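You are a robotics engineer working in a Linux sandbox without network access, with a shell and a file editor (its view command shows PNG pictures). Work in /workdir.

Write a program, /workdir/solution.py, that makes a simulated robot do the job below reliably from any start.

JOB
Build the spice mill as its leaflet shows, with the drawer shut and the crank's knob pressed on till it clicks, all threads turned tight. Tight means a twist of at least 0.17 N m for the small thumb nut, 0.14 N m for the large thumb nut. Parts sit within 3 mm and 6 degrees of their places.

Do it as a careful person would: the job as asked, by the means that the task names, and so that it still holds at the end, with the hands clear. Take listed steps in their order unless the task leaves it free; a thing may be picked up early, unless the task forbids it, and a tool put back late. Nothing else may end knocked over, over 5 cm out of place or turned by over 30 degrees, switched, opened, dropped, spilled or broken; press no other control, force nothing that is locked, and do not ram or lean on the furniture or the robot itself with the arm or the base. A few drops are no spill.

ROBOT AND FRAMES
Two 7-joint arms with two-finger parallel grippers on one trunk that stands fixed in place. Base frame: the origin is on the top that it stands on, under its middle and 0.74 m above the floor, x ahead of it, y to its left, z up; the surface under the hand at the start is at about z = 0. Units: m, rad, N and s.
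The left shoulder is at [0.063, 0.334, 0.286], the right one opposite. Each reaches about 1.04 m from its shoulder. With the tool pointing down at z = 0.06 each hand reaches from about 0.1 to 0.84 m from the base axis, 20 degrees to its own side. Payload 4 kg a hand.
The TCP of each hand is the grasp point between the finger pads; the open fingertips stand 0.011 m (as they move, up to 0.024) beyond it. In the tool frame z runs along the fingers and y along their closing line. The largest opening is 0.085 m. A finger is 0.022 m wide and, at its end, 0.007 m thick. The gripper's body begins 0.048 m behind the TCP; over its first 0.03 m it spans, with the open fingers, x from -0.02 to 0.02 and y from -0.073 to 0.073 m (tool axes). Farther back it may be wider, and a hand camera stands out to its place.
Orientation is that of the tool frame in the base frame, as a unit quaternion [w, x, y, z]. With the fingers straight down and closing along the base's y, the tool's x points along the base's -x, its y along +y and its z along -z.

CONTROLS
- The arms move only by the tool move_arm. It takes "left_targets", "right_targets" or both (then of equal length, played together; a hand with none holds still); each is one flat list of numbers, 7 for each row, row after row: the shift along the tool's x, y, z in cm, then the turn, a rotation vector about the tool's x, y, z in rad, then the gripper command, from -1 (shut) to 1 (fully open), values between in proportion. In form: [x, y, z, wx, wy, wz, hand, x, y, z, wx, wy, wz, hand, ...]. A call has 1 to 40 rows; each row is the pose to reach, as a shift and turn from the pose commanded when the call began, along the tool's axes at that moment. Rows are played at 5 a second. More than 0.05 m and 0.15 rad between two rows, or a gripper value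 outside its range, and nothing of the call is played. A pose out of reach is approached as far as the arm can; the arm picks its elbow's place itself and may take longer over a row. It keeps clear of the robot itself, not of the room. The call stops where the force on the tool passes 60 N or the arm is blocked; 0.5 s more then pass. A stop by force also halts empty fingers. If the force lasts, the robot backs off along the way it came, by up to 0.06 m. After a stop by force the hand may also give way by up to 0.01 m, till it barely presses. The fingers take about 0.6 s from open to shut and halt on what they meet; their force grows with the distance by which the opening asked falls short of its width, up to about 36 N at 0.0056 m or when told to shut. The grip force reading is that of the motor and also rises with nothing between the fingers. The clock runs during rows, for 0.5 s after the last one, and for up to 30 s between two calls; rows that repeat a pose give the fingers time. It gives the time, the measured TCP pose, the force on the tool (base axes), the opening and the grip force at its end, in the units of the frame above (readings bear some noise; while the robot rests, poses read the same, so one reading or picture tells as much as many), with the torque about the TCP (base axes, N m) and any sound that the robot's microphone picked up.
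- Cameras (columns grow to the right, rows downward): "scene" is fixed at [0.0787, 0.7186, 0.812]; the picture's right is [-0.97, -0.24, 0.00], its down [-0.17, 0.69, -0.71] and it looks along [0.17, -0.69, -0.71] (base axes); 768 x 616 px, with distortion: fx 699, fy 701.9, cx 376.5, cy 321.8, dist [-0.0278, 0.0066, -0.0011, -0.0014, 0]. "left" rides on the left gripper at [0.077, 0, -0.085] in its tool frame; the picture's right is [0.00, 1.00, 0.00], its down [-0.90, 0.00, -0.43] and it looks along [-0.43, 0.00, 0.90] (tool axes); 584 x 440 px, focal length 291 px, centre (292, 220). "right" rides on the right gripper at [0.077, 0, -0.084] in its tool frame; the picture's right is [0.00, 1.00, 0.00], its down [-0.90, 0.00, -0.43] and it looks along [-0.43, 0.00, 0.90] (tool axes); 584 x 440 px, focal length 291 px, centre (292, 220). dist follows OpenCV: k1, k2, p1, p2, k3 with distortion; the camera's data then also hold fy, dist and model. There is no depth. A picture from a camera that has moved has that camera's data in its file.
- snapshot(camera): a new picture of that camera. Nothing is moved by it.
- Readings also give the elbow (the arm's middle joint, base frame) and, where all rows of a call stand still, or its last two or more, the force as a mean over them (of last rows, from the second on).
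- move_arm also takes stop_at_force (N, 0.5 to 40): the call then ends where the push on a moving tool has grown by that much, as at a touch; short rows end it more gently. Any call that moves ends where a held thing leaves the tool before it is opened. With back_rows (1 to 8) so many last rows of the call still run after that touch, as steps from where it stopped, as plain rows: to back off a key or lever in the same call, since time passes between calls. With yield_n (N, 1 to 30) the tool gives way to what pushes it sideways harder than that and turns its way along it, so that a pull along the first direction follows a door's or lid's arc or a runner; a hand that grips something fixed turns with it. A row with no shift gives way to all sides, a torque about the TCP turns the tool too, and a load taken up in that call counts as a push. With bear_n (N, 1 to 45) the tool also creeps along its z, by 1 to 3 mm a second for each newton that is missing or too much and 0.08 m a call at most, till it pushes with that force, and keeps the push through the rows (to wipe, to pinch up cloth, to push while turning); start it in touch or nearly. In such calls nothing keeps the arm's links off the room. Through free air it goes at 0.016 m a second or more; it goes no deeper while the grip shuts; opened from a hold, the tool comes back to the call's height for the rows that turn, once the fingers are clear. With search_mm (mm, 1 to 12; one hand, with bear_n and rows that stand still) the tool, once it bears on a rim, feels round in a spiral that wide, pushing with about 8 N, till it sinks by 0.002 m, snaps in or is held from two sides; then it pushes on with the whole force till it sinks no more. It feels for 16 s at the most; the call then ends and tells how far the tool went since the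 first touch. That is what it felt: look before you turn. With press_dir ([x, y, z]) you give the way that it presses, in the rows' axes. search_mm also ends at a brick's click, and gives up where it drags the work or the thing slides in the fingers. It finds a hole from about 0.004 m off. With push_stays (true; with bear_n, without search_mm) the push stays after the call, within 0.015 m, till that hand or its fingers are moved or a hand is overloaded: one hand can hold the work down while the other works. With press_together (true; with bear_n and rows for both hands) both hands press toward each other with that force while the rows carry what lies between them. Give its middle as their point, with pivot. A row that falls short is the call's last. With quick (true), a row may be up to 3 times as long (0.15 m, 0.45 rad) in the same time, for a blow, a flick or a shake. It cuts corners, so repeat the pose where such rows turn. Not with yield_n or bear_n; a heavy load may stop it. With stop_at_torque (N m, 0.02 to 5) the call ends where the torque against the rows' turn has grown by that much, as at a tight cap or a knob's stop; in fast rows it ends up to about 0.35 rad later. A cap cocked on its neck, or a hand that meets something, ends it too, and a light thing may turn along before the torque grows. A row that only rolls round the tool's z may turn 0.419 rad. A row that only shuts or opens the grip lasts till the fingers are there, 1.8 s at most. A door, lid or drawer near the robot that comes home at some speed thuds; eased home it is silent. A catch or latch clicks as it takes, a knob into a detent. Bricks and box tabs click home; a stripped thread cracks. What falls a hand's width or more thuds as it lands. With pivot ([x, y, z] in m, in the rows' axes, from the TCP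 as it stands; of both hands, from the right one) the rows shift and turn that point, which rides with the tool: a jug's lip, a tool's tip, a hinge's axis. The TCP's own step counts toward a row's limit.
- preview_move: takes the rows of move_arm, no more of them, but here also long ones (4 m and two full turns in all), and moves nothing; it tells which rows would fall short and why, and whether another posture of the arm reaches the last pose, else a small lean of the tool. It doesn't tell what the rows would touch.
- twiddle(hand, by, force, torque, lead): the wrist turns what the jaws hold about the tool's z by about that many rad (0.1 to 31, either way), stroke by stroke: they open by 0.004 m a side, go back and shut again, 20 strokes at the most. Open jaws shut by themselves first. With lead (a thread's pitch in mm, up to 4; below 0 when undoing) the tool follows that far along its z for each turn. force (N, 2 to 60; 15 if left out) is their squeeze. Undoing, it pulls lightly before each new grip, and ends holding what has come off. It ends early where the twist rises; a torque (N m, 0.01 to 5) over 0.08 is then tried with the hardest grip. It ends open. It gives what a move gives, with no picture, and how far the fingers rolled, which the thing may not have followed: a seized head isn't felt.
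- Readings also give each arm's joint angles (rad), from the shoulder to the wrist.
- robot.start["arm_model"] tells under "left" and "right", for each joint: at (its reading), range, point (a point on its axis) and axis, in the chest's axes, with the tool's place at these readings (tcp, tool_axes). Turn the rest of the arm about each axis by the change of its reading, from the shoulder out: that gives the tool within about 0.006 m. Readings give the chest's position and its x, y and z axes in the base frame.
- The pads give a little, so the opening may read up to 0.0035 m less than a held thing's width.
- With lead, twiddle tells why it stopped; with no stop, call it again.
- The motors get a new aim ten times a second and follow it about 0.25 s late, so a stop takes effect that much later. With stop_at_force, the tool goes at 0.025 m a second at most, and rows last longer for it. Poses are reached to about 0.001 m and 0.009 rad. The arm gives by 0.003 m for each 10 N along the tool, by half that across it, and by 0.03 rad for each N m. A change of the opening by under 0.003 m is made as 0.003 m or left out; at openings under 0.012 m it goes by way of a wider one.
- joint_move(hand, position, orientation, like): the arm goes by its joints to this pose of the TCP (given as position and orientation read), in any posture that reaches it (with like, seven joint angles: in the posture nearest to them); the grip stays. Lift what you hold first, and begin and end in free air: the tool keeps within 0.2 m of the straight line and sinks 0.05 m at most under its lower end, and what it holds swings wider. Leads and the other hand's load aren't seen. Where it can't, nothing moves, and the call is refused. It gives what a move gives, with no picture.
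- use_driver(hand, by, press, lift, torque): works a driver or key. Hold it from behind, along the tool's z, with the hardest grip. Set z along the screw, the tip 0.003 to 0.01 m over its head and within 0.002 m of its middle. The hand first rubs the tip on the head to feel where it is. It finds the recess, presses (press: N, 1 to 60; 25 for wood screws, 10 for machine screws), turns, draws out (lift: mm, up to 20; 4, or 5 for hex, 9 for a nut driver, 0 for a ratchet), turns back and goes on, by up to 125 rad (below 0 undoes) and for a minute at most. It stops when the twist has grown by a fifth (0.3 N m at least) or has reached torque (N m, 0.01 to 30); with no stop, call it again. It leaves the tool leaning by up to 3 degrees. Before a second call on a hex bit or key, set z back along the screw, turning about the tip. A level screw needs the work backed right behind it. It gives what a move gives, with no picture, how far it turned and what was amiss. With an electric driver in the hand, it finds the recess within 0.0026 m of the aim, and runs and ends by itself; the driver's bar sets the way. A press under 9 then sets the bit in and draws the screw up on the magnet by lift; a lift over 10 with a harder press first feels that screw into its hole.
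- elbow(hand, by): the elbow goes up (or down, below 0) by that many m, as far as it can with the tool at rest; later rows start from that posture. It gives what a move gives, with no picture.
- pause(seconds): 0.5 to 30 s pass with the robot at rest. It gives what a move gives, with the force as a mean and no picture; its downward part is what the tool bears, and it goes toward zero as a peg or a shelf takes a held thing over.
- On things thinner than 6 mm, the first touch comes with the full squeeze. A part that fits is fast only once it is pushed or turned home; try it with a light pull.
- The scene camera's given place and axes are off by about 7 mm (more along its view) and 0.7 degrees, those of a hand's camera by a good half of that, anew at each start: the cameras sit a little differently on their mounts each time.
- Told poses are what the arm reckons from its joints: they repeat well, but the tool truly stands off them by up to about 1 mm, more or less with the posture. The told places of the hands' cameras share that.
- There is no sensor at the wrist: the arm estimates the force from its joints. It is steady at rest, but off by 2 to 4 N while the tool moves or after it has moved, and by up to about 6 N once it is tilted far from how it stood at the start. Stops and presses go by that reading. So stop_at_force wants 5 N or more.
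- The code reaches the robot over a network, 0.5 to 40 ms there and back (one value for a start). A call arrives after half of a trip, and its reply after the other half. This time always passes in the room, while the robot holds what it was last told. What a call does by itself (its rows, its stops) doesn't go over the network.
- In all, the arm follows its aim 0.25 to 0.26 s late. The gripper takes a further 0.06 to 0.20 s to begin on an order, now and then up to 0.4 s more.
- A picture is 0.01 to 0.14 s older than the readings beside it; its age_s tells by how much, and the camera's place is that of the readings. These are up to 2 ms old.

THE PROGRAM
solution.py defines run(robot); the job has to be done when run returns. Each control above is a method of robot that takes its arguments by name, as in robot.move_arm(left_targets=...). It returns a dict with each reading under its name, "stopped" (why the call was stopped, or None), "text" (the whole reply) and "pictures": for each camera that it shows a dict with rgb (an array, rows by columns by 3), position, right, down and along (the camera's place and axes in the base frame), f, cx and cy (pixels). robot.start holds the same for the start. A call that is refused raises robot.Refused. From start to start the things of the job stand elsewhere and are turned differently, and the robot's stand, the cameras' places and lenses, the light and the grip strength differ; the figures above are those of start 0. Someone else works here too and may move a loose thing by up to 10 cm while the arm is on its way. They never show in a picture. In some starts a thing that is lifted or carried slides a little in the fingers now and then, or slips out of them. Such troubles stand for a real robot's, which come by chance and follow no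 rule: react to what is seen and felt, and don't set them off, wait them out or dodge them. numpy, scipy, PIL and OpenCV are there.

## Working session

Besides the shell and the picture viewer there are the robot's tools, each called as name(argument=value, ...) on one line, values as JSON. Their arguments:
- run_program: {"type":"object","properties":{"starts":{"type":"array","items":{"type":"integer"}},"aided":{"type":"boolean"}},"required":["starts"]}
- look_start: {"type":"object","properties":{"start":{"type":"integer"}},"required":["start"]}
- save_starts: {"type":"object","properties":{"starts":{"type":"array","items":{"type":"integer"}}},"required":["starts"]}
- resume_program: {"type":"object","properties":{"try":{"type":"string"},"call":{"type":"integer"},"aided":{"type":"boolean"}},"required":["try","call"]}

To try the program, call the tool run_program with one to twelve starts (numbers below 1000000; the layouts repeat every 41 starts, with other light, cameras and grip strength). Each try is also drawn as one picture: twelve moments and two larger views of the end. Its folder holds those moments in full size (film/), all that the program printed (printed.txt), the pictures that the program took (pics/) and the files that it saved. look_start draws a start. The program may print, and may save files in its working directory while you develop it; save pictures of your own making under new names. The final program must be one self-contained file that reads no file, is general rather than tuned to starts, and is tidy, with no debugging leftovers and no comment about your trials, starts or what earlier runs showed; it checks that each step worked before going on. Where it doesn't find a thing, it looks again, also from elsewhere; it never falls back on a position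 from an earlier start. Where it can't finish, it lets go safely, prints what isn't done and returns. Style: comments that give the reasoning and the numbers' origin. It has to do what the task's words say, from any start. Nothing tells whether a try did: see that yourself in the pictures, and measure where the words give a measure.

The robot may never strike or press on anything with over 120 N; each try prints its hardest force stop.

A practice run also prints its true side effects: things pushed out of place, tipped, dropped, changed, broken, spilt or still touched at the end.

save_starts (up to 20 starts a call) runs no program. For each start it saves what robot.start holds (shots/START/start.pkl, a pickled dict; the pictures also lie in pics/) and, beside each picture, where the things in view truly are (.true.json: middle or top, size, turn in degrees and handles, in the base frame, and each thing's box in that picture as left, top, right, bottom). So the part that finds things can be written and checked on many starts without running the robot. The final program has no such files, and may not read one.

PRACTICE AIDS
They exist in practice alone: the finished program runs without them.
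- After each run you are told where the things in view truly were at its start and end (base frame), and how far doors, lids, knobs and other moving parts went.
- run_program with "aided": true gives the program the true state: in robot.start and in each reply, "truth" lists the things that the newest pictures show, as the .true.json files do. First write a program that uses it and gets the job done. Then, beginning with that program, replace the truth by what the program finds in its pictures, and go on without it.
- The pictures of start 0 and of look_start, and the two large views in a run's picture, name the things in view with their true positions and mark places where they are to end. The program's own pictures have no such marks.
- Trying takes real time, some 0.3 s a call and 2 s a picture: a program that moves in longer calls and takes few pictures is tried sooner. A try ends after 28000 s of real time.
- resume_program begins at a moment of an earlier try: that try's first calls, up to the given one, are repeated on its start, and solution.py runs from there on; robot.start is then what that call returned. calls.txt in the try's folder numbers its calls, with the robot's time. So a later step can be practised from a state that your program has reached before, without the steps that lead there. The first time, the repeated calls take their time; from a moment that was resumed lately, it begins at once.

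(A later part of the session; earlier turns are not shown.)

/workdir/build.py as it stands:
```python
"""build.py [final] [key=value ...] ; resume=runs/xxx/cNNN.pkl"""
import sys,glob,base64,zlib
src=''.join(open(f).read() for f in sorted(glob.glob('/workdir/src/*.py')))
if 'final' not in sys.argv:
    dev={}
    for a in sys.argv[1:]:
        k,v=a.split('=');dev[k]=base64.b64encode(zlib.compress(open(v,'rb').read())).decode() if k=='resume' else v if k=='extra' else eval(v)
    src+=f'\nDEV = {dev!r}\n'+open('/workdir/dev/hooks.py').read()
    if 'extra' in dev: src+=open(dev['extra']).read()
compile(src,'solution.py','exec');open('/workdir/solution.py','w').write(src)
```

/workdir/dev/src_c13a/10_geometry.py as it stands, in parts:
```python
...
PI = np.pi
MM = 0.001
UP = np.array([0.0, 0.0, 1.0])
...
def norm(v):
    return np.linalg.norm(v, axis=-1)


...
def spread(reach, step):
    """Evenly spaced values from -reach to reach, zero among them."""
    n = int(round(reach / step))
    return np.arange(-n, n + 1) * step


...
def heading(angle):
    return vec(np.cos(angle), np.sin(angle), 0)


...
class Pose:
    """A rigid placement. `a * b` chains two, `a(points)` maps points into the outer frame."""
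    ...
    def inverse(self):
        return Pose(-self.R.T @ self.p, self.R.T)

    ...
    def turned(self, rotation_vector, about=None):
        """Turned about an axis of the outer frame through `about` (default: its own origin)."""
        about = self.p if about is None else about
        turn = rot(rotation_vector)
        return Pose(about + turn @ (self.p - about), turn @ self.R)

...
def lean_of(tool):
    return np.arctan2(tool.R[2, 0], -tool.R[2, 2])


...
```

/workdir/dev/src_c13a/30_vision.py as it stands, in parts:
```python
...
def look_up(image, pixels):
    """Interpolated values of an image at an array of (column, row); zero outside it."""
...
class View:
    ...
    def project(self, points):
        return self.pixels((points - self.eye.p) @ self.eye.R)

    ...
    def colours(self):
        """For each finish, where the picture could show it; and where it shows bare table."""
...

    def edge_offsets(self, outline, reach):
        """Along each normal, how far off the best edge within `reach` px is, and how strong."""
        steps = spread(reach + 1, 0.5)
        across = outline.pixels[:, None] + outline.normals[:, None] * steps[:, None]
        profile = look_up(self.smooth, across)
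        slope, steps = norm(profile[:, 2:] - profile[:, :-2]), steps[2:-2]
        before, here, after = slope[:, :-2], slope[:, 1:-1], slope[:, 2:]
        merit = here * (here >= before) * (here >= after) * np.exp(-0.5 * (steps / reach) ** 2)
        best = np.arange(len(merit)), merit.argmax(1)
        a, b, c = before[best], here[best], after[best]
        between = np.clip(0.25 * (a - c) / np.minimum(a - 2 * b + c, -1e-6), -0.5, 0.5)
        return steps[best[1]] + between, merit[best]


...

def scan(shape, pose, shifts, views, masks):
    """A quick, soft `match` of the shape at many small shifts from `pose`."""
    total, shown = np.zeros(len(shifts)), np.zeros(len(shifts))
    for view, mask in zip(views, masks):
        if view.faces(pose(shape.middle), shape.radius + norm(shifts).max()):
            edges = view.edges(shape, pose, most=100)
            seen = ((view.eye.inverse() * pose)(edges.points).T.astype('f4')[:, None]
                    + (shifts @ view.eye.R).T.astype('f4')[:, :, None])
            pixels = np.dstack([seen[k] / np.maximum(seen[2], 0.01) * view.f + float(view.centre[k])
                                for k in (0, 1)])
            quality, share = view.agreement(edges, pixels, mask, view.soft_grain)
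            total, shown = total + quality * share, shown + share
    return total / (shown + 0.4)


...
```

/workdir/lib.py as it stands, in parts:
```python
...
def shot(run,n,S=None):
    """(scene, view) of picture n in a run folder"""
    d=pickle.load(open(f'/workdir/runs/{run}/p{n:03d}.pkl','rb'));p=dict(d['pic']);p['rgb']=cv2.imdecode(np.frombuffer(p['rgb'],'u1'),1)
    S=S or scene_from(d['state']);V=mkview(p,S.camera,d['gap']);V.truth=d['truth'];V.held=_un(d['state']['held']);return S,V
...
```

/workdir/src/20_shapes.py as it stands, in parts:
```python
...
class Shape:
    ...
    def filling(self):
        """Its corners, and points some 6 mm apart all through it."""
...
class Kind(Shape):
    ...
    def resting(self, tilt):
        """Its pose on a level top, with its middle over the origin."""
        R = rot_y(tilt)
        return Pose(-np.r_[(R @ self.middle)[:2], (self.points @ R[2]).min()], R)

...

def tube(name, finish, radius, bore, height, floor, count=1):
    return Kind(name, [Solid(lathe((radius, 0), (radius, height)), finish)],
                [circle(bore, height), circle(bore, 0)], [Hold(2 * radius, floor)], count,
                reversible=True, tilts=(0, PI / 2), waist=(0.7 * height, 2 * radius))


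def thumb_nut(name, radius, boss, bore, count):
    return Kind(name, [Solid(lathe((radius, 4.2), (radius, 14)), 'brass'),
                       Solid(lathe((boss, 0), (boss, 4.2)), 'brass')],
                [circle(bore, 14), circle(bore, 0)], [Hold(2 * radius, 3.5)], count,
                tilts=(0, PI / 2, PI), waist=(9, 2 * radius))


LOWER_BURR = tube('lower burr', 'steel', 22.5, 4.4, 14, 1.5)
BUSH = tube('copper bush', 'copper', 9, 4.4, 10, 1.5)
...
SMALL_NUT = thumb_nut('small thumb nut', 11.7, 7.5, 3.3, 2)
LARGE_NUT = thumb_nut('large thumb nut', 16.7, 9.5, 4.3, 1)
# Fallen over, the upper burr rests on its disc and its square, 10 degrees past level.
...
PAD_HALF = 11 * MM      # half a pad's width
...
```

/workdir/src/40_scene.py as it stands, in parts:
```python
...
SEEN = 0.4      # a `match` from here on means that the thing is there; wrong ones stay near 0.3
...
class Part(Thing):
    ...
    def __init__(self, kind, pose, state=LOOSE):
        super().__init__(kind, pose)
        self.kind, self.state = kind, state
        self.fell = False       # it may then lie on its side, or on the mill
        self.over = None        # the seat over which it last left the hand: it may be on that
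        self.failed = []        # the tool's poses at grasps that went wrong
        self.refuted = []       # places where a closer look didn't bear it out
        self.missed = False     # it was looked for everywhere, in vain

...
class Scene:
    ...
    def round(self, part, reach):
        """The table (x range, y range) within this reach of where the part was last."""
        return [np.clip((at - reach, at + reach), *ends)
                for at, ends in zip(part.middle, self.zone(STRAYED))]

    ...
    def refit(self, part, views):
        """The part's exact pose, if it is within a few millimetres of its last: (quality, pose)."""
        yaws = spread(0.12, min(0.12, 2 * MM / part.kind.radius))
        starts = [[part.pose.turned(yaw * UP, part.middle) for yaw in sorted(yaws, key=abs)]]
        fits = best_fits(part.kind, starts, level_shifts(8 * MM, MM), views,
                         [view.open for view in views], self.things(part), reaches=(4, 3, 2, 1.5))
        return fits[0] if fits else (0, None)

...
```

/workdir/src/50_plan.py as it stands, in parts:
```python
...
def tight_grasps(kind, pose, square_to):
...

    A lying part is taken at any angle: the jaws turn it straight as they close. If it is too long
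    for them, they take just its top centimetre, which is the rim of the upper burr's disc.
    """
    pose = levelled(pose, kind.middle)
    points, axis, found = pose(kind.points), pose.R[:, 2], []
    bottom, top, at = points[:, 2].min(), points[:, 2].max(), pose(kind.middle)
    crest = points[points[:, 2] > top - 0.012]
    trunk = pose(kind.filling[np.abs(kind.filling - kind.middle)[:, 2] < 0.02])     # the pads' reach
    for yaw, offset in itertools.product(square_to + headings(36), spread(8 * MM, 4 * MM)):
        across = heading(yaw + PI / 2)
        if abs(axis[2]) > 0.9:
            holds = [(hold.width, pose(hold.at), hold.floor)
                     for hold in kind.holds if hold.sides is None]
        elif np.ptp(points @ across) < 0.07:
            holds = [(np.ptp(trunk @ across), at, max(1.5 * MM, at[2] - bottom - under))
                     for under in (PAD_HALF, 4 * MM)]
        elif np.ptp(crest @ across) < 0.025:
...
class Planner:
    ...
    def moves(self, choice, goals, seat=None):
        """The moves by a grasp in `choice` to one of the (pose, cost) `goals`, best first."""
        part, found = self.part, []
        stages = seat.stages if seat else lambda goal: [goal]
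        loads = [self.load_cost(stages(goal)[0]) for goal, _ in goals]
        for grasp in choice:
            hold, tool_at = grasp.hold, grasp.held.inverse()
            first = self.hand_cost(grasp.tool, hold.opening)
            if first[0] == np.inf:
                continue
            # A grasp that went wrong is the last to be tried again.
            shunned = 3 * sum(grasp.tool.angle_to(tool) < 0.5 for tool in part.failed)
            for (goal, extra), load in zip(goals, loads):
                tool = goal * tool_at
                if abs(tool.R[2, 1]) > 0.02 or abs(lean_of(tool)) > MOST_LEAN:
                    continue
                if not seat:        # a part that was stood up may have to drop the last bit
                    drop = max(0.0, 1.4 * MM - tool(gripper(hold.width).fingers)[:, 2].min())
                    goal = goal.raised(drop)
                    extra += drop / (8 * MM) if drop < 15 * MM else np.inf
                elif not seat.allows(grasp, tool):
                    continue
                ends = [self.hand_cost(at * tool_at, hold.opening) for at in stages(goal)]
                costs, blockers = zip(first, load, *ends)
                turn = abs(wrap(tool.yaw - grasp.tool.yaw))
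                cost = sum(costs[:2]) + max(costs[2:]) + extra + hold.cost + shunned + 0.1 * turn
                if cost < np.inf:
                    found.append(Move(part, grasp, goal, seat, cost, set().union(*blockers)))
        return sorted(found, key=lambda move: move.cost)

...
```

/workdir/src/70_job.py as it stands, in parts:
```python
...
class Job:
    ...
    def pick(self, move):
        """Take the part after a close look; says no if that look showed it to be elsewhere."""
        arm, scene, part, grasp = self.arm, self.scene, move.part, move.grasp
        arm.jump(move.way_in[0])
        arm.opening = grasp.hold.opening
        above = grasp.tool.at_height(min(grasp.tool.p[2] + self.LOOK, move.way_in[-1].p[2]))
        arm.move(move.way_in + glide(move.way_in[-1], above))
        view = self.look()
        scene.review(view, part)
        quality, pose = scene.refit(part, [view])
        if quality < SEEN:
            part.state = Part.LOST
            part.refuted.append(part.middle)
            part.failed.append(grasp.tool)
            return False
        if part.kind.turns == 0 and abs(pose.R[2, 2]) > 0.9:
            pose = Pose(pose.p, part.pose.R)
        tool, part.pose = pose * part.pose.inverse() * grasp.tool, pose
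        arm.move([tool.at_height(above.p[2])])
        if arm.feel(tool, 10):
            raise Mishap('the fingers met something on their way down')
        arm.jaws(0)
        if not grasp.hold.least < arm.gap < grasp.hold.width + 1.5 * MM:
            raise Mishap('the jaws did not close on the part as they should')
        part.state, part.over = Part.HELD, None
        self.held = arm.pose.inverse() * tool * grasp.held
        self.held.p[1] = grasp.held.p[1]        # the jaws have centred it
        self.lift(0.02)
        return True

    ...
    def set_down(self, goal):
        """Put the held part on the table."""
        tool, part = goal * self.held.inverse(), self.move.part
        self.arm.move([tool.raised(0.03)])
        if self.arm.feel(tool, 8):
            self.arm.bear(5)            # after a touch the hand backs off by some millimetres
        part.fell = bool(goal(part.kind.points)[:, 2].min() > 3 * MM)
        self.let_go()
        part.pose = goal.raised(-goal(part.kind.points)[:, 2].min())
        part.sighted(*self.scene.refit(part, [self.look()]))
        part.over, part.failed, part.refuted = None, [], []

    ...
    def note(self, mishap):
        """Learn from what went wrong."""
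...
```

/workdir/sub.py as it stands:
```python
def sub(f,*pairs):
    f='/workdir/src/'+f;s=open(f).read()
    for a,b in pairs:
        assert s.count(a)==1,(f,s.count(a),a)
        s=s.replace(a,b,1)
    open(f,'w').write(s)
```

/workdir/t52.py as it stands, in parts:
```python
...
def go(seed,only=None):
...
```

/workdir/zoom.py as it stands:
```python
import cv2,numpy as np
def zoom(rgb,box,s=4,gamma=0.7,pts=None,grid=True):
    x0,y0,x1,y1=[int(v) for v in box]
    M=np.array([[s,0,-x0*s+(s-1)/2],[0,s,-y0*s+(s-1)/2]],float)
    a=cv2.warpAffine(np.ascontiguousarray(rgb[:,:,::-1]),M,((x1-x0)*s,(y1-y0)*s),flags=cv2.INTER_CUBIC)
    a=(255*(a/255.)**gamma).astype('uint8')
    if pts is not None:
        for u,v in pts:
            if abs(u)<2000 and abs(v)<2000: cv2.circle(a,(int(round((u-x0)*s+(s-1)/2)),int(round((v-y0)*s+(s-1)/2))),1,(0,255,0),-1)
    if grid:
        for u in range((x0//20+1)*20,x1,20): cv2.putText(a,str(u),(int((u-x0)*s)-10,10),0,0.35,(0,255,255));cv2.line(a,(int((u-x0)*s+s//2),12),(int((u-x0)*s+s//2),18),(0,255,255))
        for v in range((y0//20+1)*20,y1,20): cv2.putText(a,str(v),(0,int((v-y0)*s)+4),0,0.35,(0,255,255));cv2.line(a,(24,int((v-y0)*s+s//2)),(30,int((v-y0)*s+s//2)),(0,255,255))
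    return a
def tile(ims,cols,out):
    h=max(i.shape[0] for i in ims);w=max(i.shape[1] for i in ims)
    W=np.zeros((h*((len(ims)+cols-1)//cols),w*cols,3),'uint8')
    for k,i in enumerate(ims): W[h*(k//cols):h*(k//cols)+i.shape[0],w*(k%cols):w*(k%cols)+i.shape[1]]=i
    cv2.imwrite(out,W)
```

View /workdir/v/a.png

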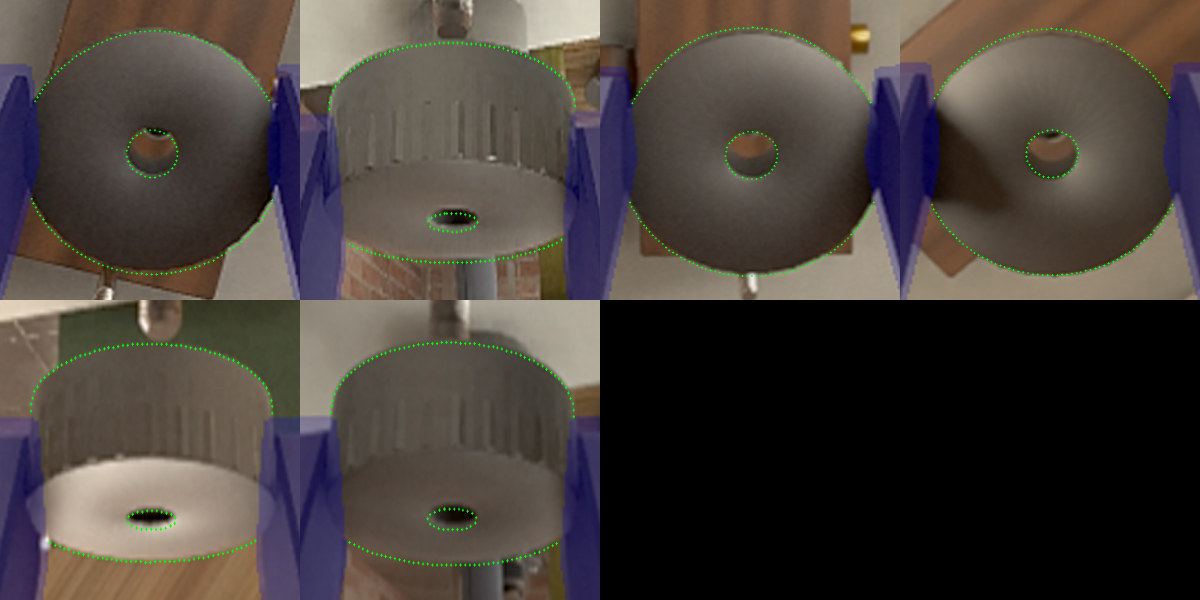

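```bash
cd /workdir && export OMP_NUM_THREADS=1 OPENBLAS_NUM_THREADS=1 && sed -n 1,60p src/10_geometry.py && cat > e.py <<'E'
from sub import sub
sub('20_shapes.py',
('''def tube(name, finish, radius, bore, height, floor, count=1):''','''def tube(name, finish, radius, bore, height, floor, count=1, reversible=True):'''),
('''                reversible=True, tilts=(0, PI / 2), waist''','''                reversible=reversible, tilts=(0, PI / 2), waist'''),
('''                tilts=(0, PI / 2, PI), waist=(9, 2 * radius))''','''                tilts=(0, PI / 2), waist=(9, 2 * radius))'''),
("""22.5, 4.4, 14, 1.5)""","""22.5, 4.4, 14, 1.5, reversible=False)"""),
("""16.7, 9.5, 4.3, 1)""","""16.7, 12.5, 4.3, 1)"""))
sub('30_vision.py',
('''    def edge_offsets(self, outline, reach):''','''    def shading(self, pose, rings, angles):
        """Log brightness on rings (radius, height) round a part's axis, from the camera's side."""
        x, y, _ = pose.inverse()(self.eye.p)
        points = np.array([[radius * heading(np.arctan2(y, x) + angle) + height * UP
                            for angle in angles] for radius, height in rings])
        return np.log(look_up(self.smooth, self.project(pose(points))).mean(-1) + 10)

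    def edge_offsets(self, outline, reach):'''),
('''def scan(shape, pose, shifts, views, masks):''','''def upended(kind, pose, view):
    """Whether a close picture shows a part the other way up, where its outline doesn't tell."""
    eye = pose.inverse()(view.eye.p)
    if kind in (SMALL_NUT, LARGE_NUT) and pose.R[2, 2] > 0.9:
        # The boss's wall draws a dark line, 4 mm inside the rim and some 0.15 deep; the sheen on
        # the plain top stays under 0.04.
        radii = kind.holds[0].width / 2 + np.arange(-7, -1, 0.5) * MM
        top = view.shading(pose, [(radius, kind.height) for radius in radii], spread(1.5, 0.15))
        return ((top[4:] + top[:-4]) / 2 - top[2:-2]).max(0).mean() > 0.055
    if kind is LOWER_BURR and norm(eye[:2]) > 0.4 * abs(eye[2]):
        # Its 28 teeth are on the rim's upper half. Their shadows may stripe the other half too.
        angles = spread(0.9, 0.02)
        rim = view.shading(pose, [(22.5 * MM, z * MM) for z in (2, 3.5, 5, 9, 10.5, 12)], angles)
        ripple = np.hanning(len(angles)) * np.exp(28j * angles)
        stripes = np.abs((rim - rim.mean(1, keepdims=True)) @ ripple)
        return stripes[:3].sum() > 2 * stripes[3:].sum()
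    return False


def scan(shape, pose, shifts, views, masks):'''))
sub('40_scene.py',
('''# it may then lie on its side, or on the mill''','''# it may then lie on its side, on its head, or on the mill'''))
sub('50_plan.py',
('''    trunk = pose(kind.filling[np.abs(kind.filling - kind.middle)[:, 2] < 0.02])     # the pads' reach
''','''    trunk = pose(kind.filling[np.abs(kind.filling - kind.middle)[:, 2] < 2 * PAD_HALF])
'''),
('''            for (goal, extra), load in zip(goals, loads):
''','''            # Only from the low side does the camera see which way up the lower burr has landed.
            shunned += 2 * (part.fell and part.kind is LOWER_BURR and lean_of(grasp.tool) > 0.1)
            for (goal, extra), load in zip(goals, loads):
'''))
sub('70_job.py',
('''says no if that look showed it to be elsewhere."""''','''says no if that look showed it to lie otherwise."""'''),
('''        if part.kind.turns == 0 and abs(pose.R[2, 2]) > 0.9:
''','''        if part.fell and upended(part.kind, pose, view):
            part.pose = pose.turned(PI * pose.R[:, 0], pose(part.kind.middle))
            return False
        if part.kind.turns == 0 and abs(pose.R[2, 2]) > 0.9:
'''),
('''        part.fell = bool(goal(''','''        part.fell |= bool(goal('''))
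E
python e.py; python lint.py; cat > t75.py <<'E'
exec(open('lib.py').read())
n=0
for run,k,i,name,t,up in pickle.load(open('v/close.pkl','rb'))[int(sys.argv[1])::2]:
    if 'nut' in name or name=='lower burr':
        S,V=shot(run,k);p=S.parts[i]
        if up<-.9: p.pose=p.pose.turned(PI*p.pose.R[:,0],p.middle)
        q,pose=S.refit(p,[V])
        if q>SEEN:
            n+=1;u=upended(p.kind,pose,V)
            if u or t['tilt']>150: print(run,k,name,t['tilt'],round(q,2),u)
        elif t['tilt']>150: print('unseen',run,k,q)
print(n)
E
(python t75.py 0 > a.txt & python t75.py 1 > b.txt; wait); cat a.txt b.txt
```

```text
"""Builds the spice mill as its leaflet shows, with the right arm and its hand camera.

The mill and its parts are modelled as convex bodies, whose outlines are fitted to the edges in
pictures. The same bodies tell the planner where the hand has room. Each part is looked at closely,
taken, felt onto its rod or stud and then checked in a picture. A part that is in the way is put
aside; one that has been moved or has slipped out is looked for again, and stood up if it lies.
"""
import contextlib
import itertools
from functools import cached_property, lru_cache

import cv2
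import numpy as np
from scipy.spatial import ConvexHull
from scipy.spatial.transform import Rotation

PI = np.pi
MM = 0.001
UP = np.array([0.0, 0.0, 1.0])


# ---------------------------------------------------------------- geometry

def vec(*values):
    return np.array(values, float)


def norm(v):
    return np.linalg.norm(v, axis=-1)


def wrap(angle, period=2 * PI):
    """The angle, brought into half a period either side of zero."""
    return (angle + period / 2) % period - period / 2


def spread(reach, step):
    """Evenly spaced values from -reach to reach, zero among them."""
    n = int(round(reach / step))
    return np.arange(-n, n + 1) * step


def lattice(zone, step, height):
    """Level points, in rows and columns, all over a zone (x range, y range)."""
    return np.stack(np.meshgrid(*(np.arange(*ends, step) for ends in zone), [height]), -1)[:, :, 0]


def headings(n):
    return np.arange(n) * 2 * PI / n


def heading(angle):
    return vec(np.cos(angle), np.sin(angle), 0)


def rot(rotation_vector):
    return cv2.Rodrigues(np.array(rotation_vector, float))[0]


def rot_vector(matrix):
unused []
unused local way {'scene'}
unused local allows {'tool'}
unused local spiral {'distance'}
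unused local spiral {'distance'}
long [] lines 2397 triple blank 0
030_start30 326 small thumb nut 0 0.8 True
031_start36 77 lower burr 90 0.71 True
031_start37 473 small thumb nut 180 0.64 True
031_start38 457 small thumb nut 180 0.73 True
220
030_start26 458 large thumb nut 180 0.73 True
031_start27 83 lower burr 90 0.54 True
031_start34 79 lower burr 90 0.75 True
031_start35 91 lower burr 90 0.62 True
031_start38 447 small thumb nut 180 0.68 True
032_start51 274 small thumb nut 180 0.67 True
033_start59 279 small thumb nut 180 0.8 True
237
```

```bash
cd /workdir && export OMP_NUM_THREADS=1 OPENBLAS_NUM_THREADS=1 && cat > t76.py <<'E'
exec(open('lib.py').read())
out=[]
for run,k,i,name,t,up in pickle.load(open('v/close.pkl','rb'))[int(sys.argv[1])::2]:
    if 'nut' in name and abs(up)>.9:
        S,V=shot(run,k);p=S.parts[i];kind=p.kind
        if up<-.9: p.pose=p.pose.turned(PI*p.pose.R[:,0],p.middle)
        q,pose=S.refit(p,[V])
        if q>SEEN:
            r=[]
            for a,b in ((-7,-1),(-7,-1.5),(-7.5,-1.5)):
                top=V.shading(pose,[(x,kind.height) for x in kind.holds[0].width/2+np.arange(a,b,.5)*MM],spread(1.5,.15))
                d=((top[4:]+top[:-4])/2-top[2:-2]).max(0);r+=[d.mean(),np.median(d)]
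            out.append((run,k,t['tilt'],r))
pickle.dump(out,open(f'v/o{sys.argv[1]}.pkl','wb'))
E
(python t76.py 0 & python t76.py 1; wait); python - <<'E'
import pickle,numpy as np
np.set_printoptions(precision=3,suppress=True)
D=sum([pickle.load(open(f'v/o{i}.pkl','rb')) for i in (0,1)],[])
u=np.array([x[3] for x in D if x[2]<20]);v=np.array([x[3] for x in D if x[2]>150])
for j in range(6): print(np.sort(u[:,j])[-5:],np.sort(v[:,j]))
print([x for x in D if x[1]==326])
E
```

```text
[0.042 0.043 0.044 0.053 0.057] [0.102 0.121 0.14  0.219 0.226 0.288]
[0.042 0.044 0.046 0.047 0.049] [0.098 0.116 0.122 0.201 0.254 0.288]
[0.039 0.042 0.044 0.053 0.057] [0.101 0.121 0.14  0.219 0.226 0.288]
[0.04  0.041 0.046 0.047 0.049] [0.098 0.116 0.122 0.201 0.254 0.288]
[0.04  0.043 0.044 0.053 0.057] [0.102 0.121 0.14  0.219 0.226 0.288]
[0.041 0.041 0.046 0.047 0.049] [0.098 0.116 0.122 0.201 0.254 0.288]
[('030_start30', 326, 0, [np.float32(0.056521505), np.float32(0.048574448), np.float32(0.056521505), np.float32(0.048574448), np.float32(0.056575187), np.float32(0.048574448)]), ('031_start22', 326, 0, [np.float32(0.017928123), np.float32(0.017875195), np.float32(0.017068408), np.float32(0.017875195), np.float32(0.025226956), np.float32(0.026881218)]), ('034_start67', 326, 0, [np.float32(0.020763522), np.float32(0.026747227), np.float32(0.019351482), np.float32(0.02355051), np.float32(0.019351482), np.float32(0.02355051)])]
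```

```bash
cd /workdir && export OMP_NUM_THREADS=1 OPENBLAS_NUM_THREADS=1 && cat > e.py <<'E'
from sub import sub
sub('30_vision.py',
('''        return np.log(look_up(self.smooth, self.project(pose(points))).mean(-1) + 10)
''','''        colours = look_up(self.smooth, self.project(pose(points)))
        return np.log(colours[..., :2].mean(-1) + 10)       # on brass, blue is mostly grain
'''),('> 0.055','> 0.06'))
E
python e.py; cat > t78.py <<'E'
# inverted nuts / lower burr, dry
exec(open('t52.py').read().split("if __name__")[0])
_case=case
def case(seed,only=None):
    f,S,seat,p=_case(seed,only);pose=Pose(p.middle*(1,1,0))*p.kind.resting(0)
    p.pose=pose.turned(PI*pose.R[:,0],pose(p.kind.middle));p.fell=True
    return f,S,seat,p
for k in sys.argv[2:]: print(sum(go(s,k) for s in range(int(sys.argv[1]))),'bad')
E
cat > t77.py <<'E'
# end state by truth: t77.py runs
import glob,pickle,sys,numpy as np
Z={'mill drawer':31,'lower burr':73,'copper bush':85,'upper burr':132,'green burr ring':84,'hopper':125,'pillar':84,'red fibre washer':114,'small thumb nut':125,'hopper lid':153,'crank':180,'steel collar':187,'large thumb nut':199,'crank knob':190}
Y={'pillar':(-78,78),'red fibre washer':(-78,78),'small thumb nut':(-78,78),'crank':(-41,),'crank knob':(-85.5,)}
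REV=('copper bush','green burr ring','pillar','red fibre washer','steel collar');good=n=0
for d in sorted(sum([glob.glob(f'runs/{r}_start*') for r in sys.argv[1:]],[])):
    T=[]
    for f in sorted(glob.glob(d+'/p[0-9]*.pkl')):
        D=pickle.load(open(f,'rb'));t=D['truth'] or [];T+=t if isinstance(t,list) else t['things']
    m=np.array(D['state']['mill'][0])*1e3;bad=[];note=[]
    for name,z in Z.items():
        for y in Y.get(name,(0,)):
            want=m+(-10*(name=='mill drawer'),y,z)
            c=[t for t in T if t['name']==name and (len(Y.get(name,'a'))==1 or np.linalg.norm(np.array(t['centre'])*1e3-want)<40)]
            if not c: bad.append(name+' missing');continue
            t=c[-1];e=np.linalg.norm(np.array(t['centre'])*1e3-want);tilt=t.get('tilt',0)
            if tilt>170 and name in REV: note.append(name+' flipped');tilt=180-tilt
            if e>2.8 or tilt>4 or (name=='crank' and abs(t['yaw']+90)>2): bad.append(f'{name} {e:.1f}mm tilt {tilt}')
    n+=1;good+=not bad
    if bad or note: print(d[5:],bad[:4],note)
print(good,'of',n)
E
(timeout 500 python t78.py 10 lower > a.txt & timeout 500 python t78.py 8 small large > b.txt; wait); cat a.txt b.txt | cut -c1-120; python t77.py 032 033 034
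```

```text
0 030_start21 lower burr [ 0.25 -0.15] up -1: pillar>1 >0 >1 seat 1.6 5s
1 030_start21 lower burr [ 0.26 -0.14] up -1: !!there is no way to take the lower burr 1s
2 029_start14 lower burr [ 0.24 -0.23] up -1: >0 >0 >1 seat 1.7 4s
3 029_start9 lower burr [ 0.43 -0.41] up -1: >0 >0 >1 seat 1.6 4s
4 030_start30 lower burr [ 0.35 -0.27] up -1: >0 >0 >1 seat 1.6 3s
5 029_start15 lower burr [ 0.07 -0.14] up -1: >0 >1 seat 1.6 2s
6 029_start8 lower burr [ 0.38 -0.32] up -1: >0 >0 >1 seat 1.6 3s
7 029_start10 lower burr [ 0.26 -0.33] up -1: >0 >1 seat 1.6 2s
8 029_start19 lower burr [ 0.49 -0.16] up -1: >0 >1 seat 1.6 3s
9 030_start21 lower burr [ 0.19 -0.14] up -1: >0 >1 seat 1.6 2s
1 bad
0 029_start18 small thumb nut [0.33 0.22] up -1: >0 >1 seat 0.4 2s
1 029_start10 small thumb nut [ 0.23 -0.12] up -1: >0 >1 seat 0.2 2s
2 029_start15 small thumb nut [ 0.22 -0.07] up -1: >0 >1 seat 0.2 2s
3 030_start23 small thumb nut [0.51 0.12] up -1: >0 >1 seat 0.2 2s
4 030_start25 small thumb nut [0.29 0.22] up -1: >0 >1 seat 0.2 2s
5 030_start24 small thumb nut [0.2  0.18] up -1: >0 >1 seat 0.2 2s
6 029_start9 small thumb nut [0.38 0.15] up -1: >0 >1 seat 0.2 2s
7 030_start28 small thumb nut [ 0.45 -0.08] up -1: >0 >1 seat 0.2 2s
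0 bad
0 029_start10 large thumb nut [ 0.18 -0.54] up -1: >0 >1 seat 0.1 3s
1 029_start15 large thumb nut [ 0.4  -0.51] up -1: >0 >1 seat 0.0 3s
2 029_start18 large thumb nut [ 0.44 -0.3 ] up -1: >0 >1 seat 0.0 2s
3 029_start13 large thumb nut [ 0.29 -0.25] up -1: >0 >1 seat 0.0 2s
4 029_start12 large thumb nut [ 0.09 -0.2 ] up -1: >0 >1 seat 0.0 2s
5 029_start14 large thumb nut [ 0.42 -0.35] up -1: >0 >1 seat 0.0 2s
6 030_start28 large thumb nut [ 0.17 -0.64] up -1: >0 >1 seat 0.0 2s
7 030_start29 large thumb nut [ 0.31 -0.3 ] up -1: >0 >1 seat 0.0 2s
0 bad
032_start42 ['crank knob missing'] []
032_start43 ['crank knob missing'] []
032_start44 ['crank knob missing'] []
032_start45 ['crank knob missing'] []
032_start46 ['crank knob missing'] []
032_start47 ['crank knob missing'] []
032_start49 ['upper burr 209.5mm tilt 99', 'green burr ring 139.4mm tilt 0', 'hopper 249.5mm tilt 0', 'pillar missing'] []
032_start51 ['small thumb nut 1.4mm tilt 180'] []
032_start52 ['crank knob missing'] []
032_start53 ['copper bush 362.4mm tilt 0', 'upper burr 159.9mm tilt 0', 'green burr ring 250.4mm tilt 0', 'hopper 257.8mm tilt 0'] []
033_start53 ['crank knob missing'] []
033_start54 ['crank knob 7.6mm tilt 2'] []
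033_start55 ['mill drawer 72.6mm tilt 10', 'lower burr 191.4mm tilt 0', 'copper bush 265.5mm tilt 0', 'upper burr 278.8mm tilt 0'] []
033_start56 ['crank knob missing'] []
033_start57 ['mill drawer 81.1mm tilt 9', 'lower burr 269.7mm tilt 0', 'copper bush 275.6mm tilt 0', 'upper burr 171.6mm tilt 0'] []
033_start58 ['upper burr 242.4mm tilt 100', 'green burr ring 329.5mm tilt 0', 'hopper 264.8mm tilt 0', 'pillar missing'] []
033_start59 ['small thumb nut 1.2mm tilt 180', 'crank knob missing'] []
033_start60 ['crank knob missing'] []
033_start61 ['crank knob missing'] []
033_start62 ['crank knob missing'] []
033_start63 ['crank knob missing'] []
034_start57 ['crank knob missing'] []
034_start66 ['upper burr 227.8mm tilt 62', 'green burr ring 232.0mm tilt 0', 'hopper 362.7mm tilt 0', 'pillar missing'] []
034_start67 ['crank knob missing'] ['pillar flipped']
034_start68 ['crank knob missing'] []
034_start69 ['crank knob missing'] []
034_start70 ['crank knob missing'] []
9 of 36
```

```bash
cd /workdir && python - <<'E'
s=open('t77.py').read()
s=s.replace("    for name,z in Z.items():\n","    last=t if isinstance(t,list) else t['things']\n    for name,z in Z.items():\n        if name=='crank knob' and not any(x['name']==name for x in last):\n            if 'snap' not in open(d+'/log.txt').read().split('16 place')[-1]: bad.append('no snap')\n            continue\n")
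open('t77.py','w').write(s)
E
python t77.py 034 | cut -c1-100; python build.py; python lint.py | tail -1
```

```text
034_start66 ['upper burr 227.8mm tilt 62', 'green burr ring 232.0mm tilt 0', 'hopper 362.7mm tilt 0'
034_start67 [] ['pillar flipped']
11 of 12
long [] lines 2398 triple blank 0
```

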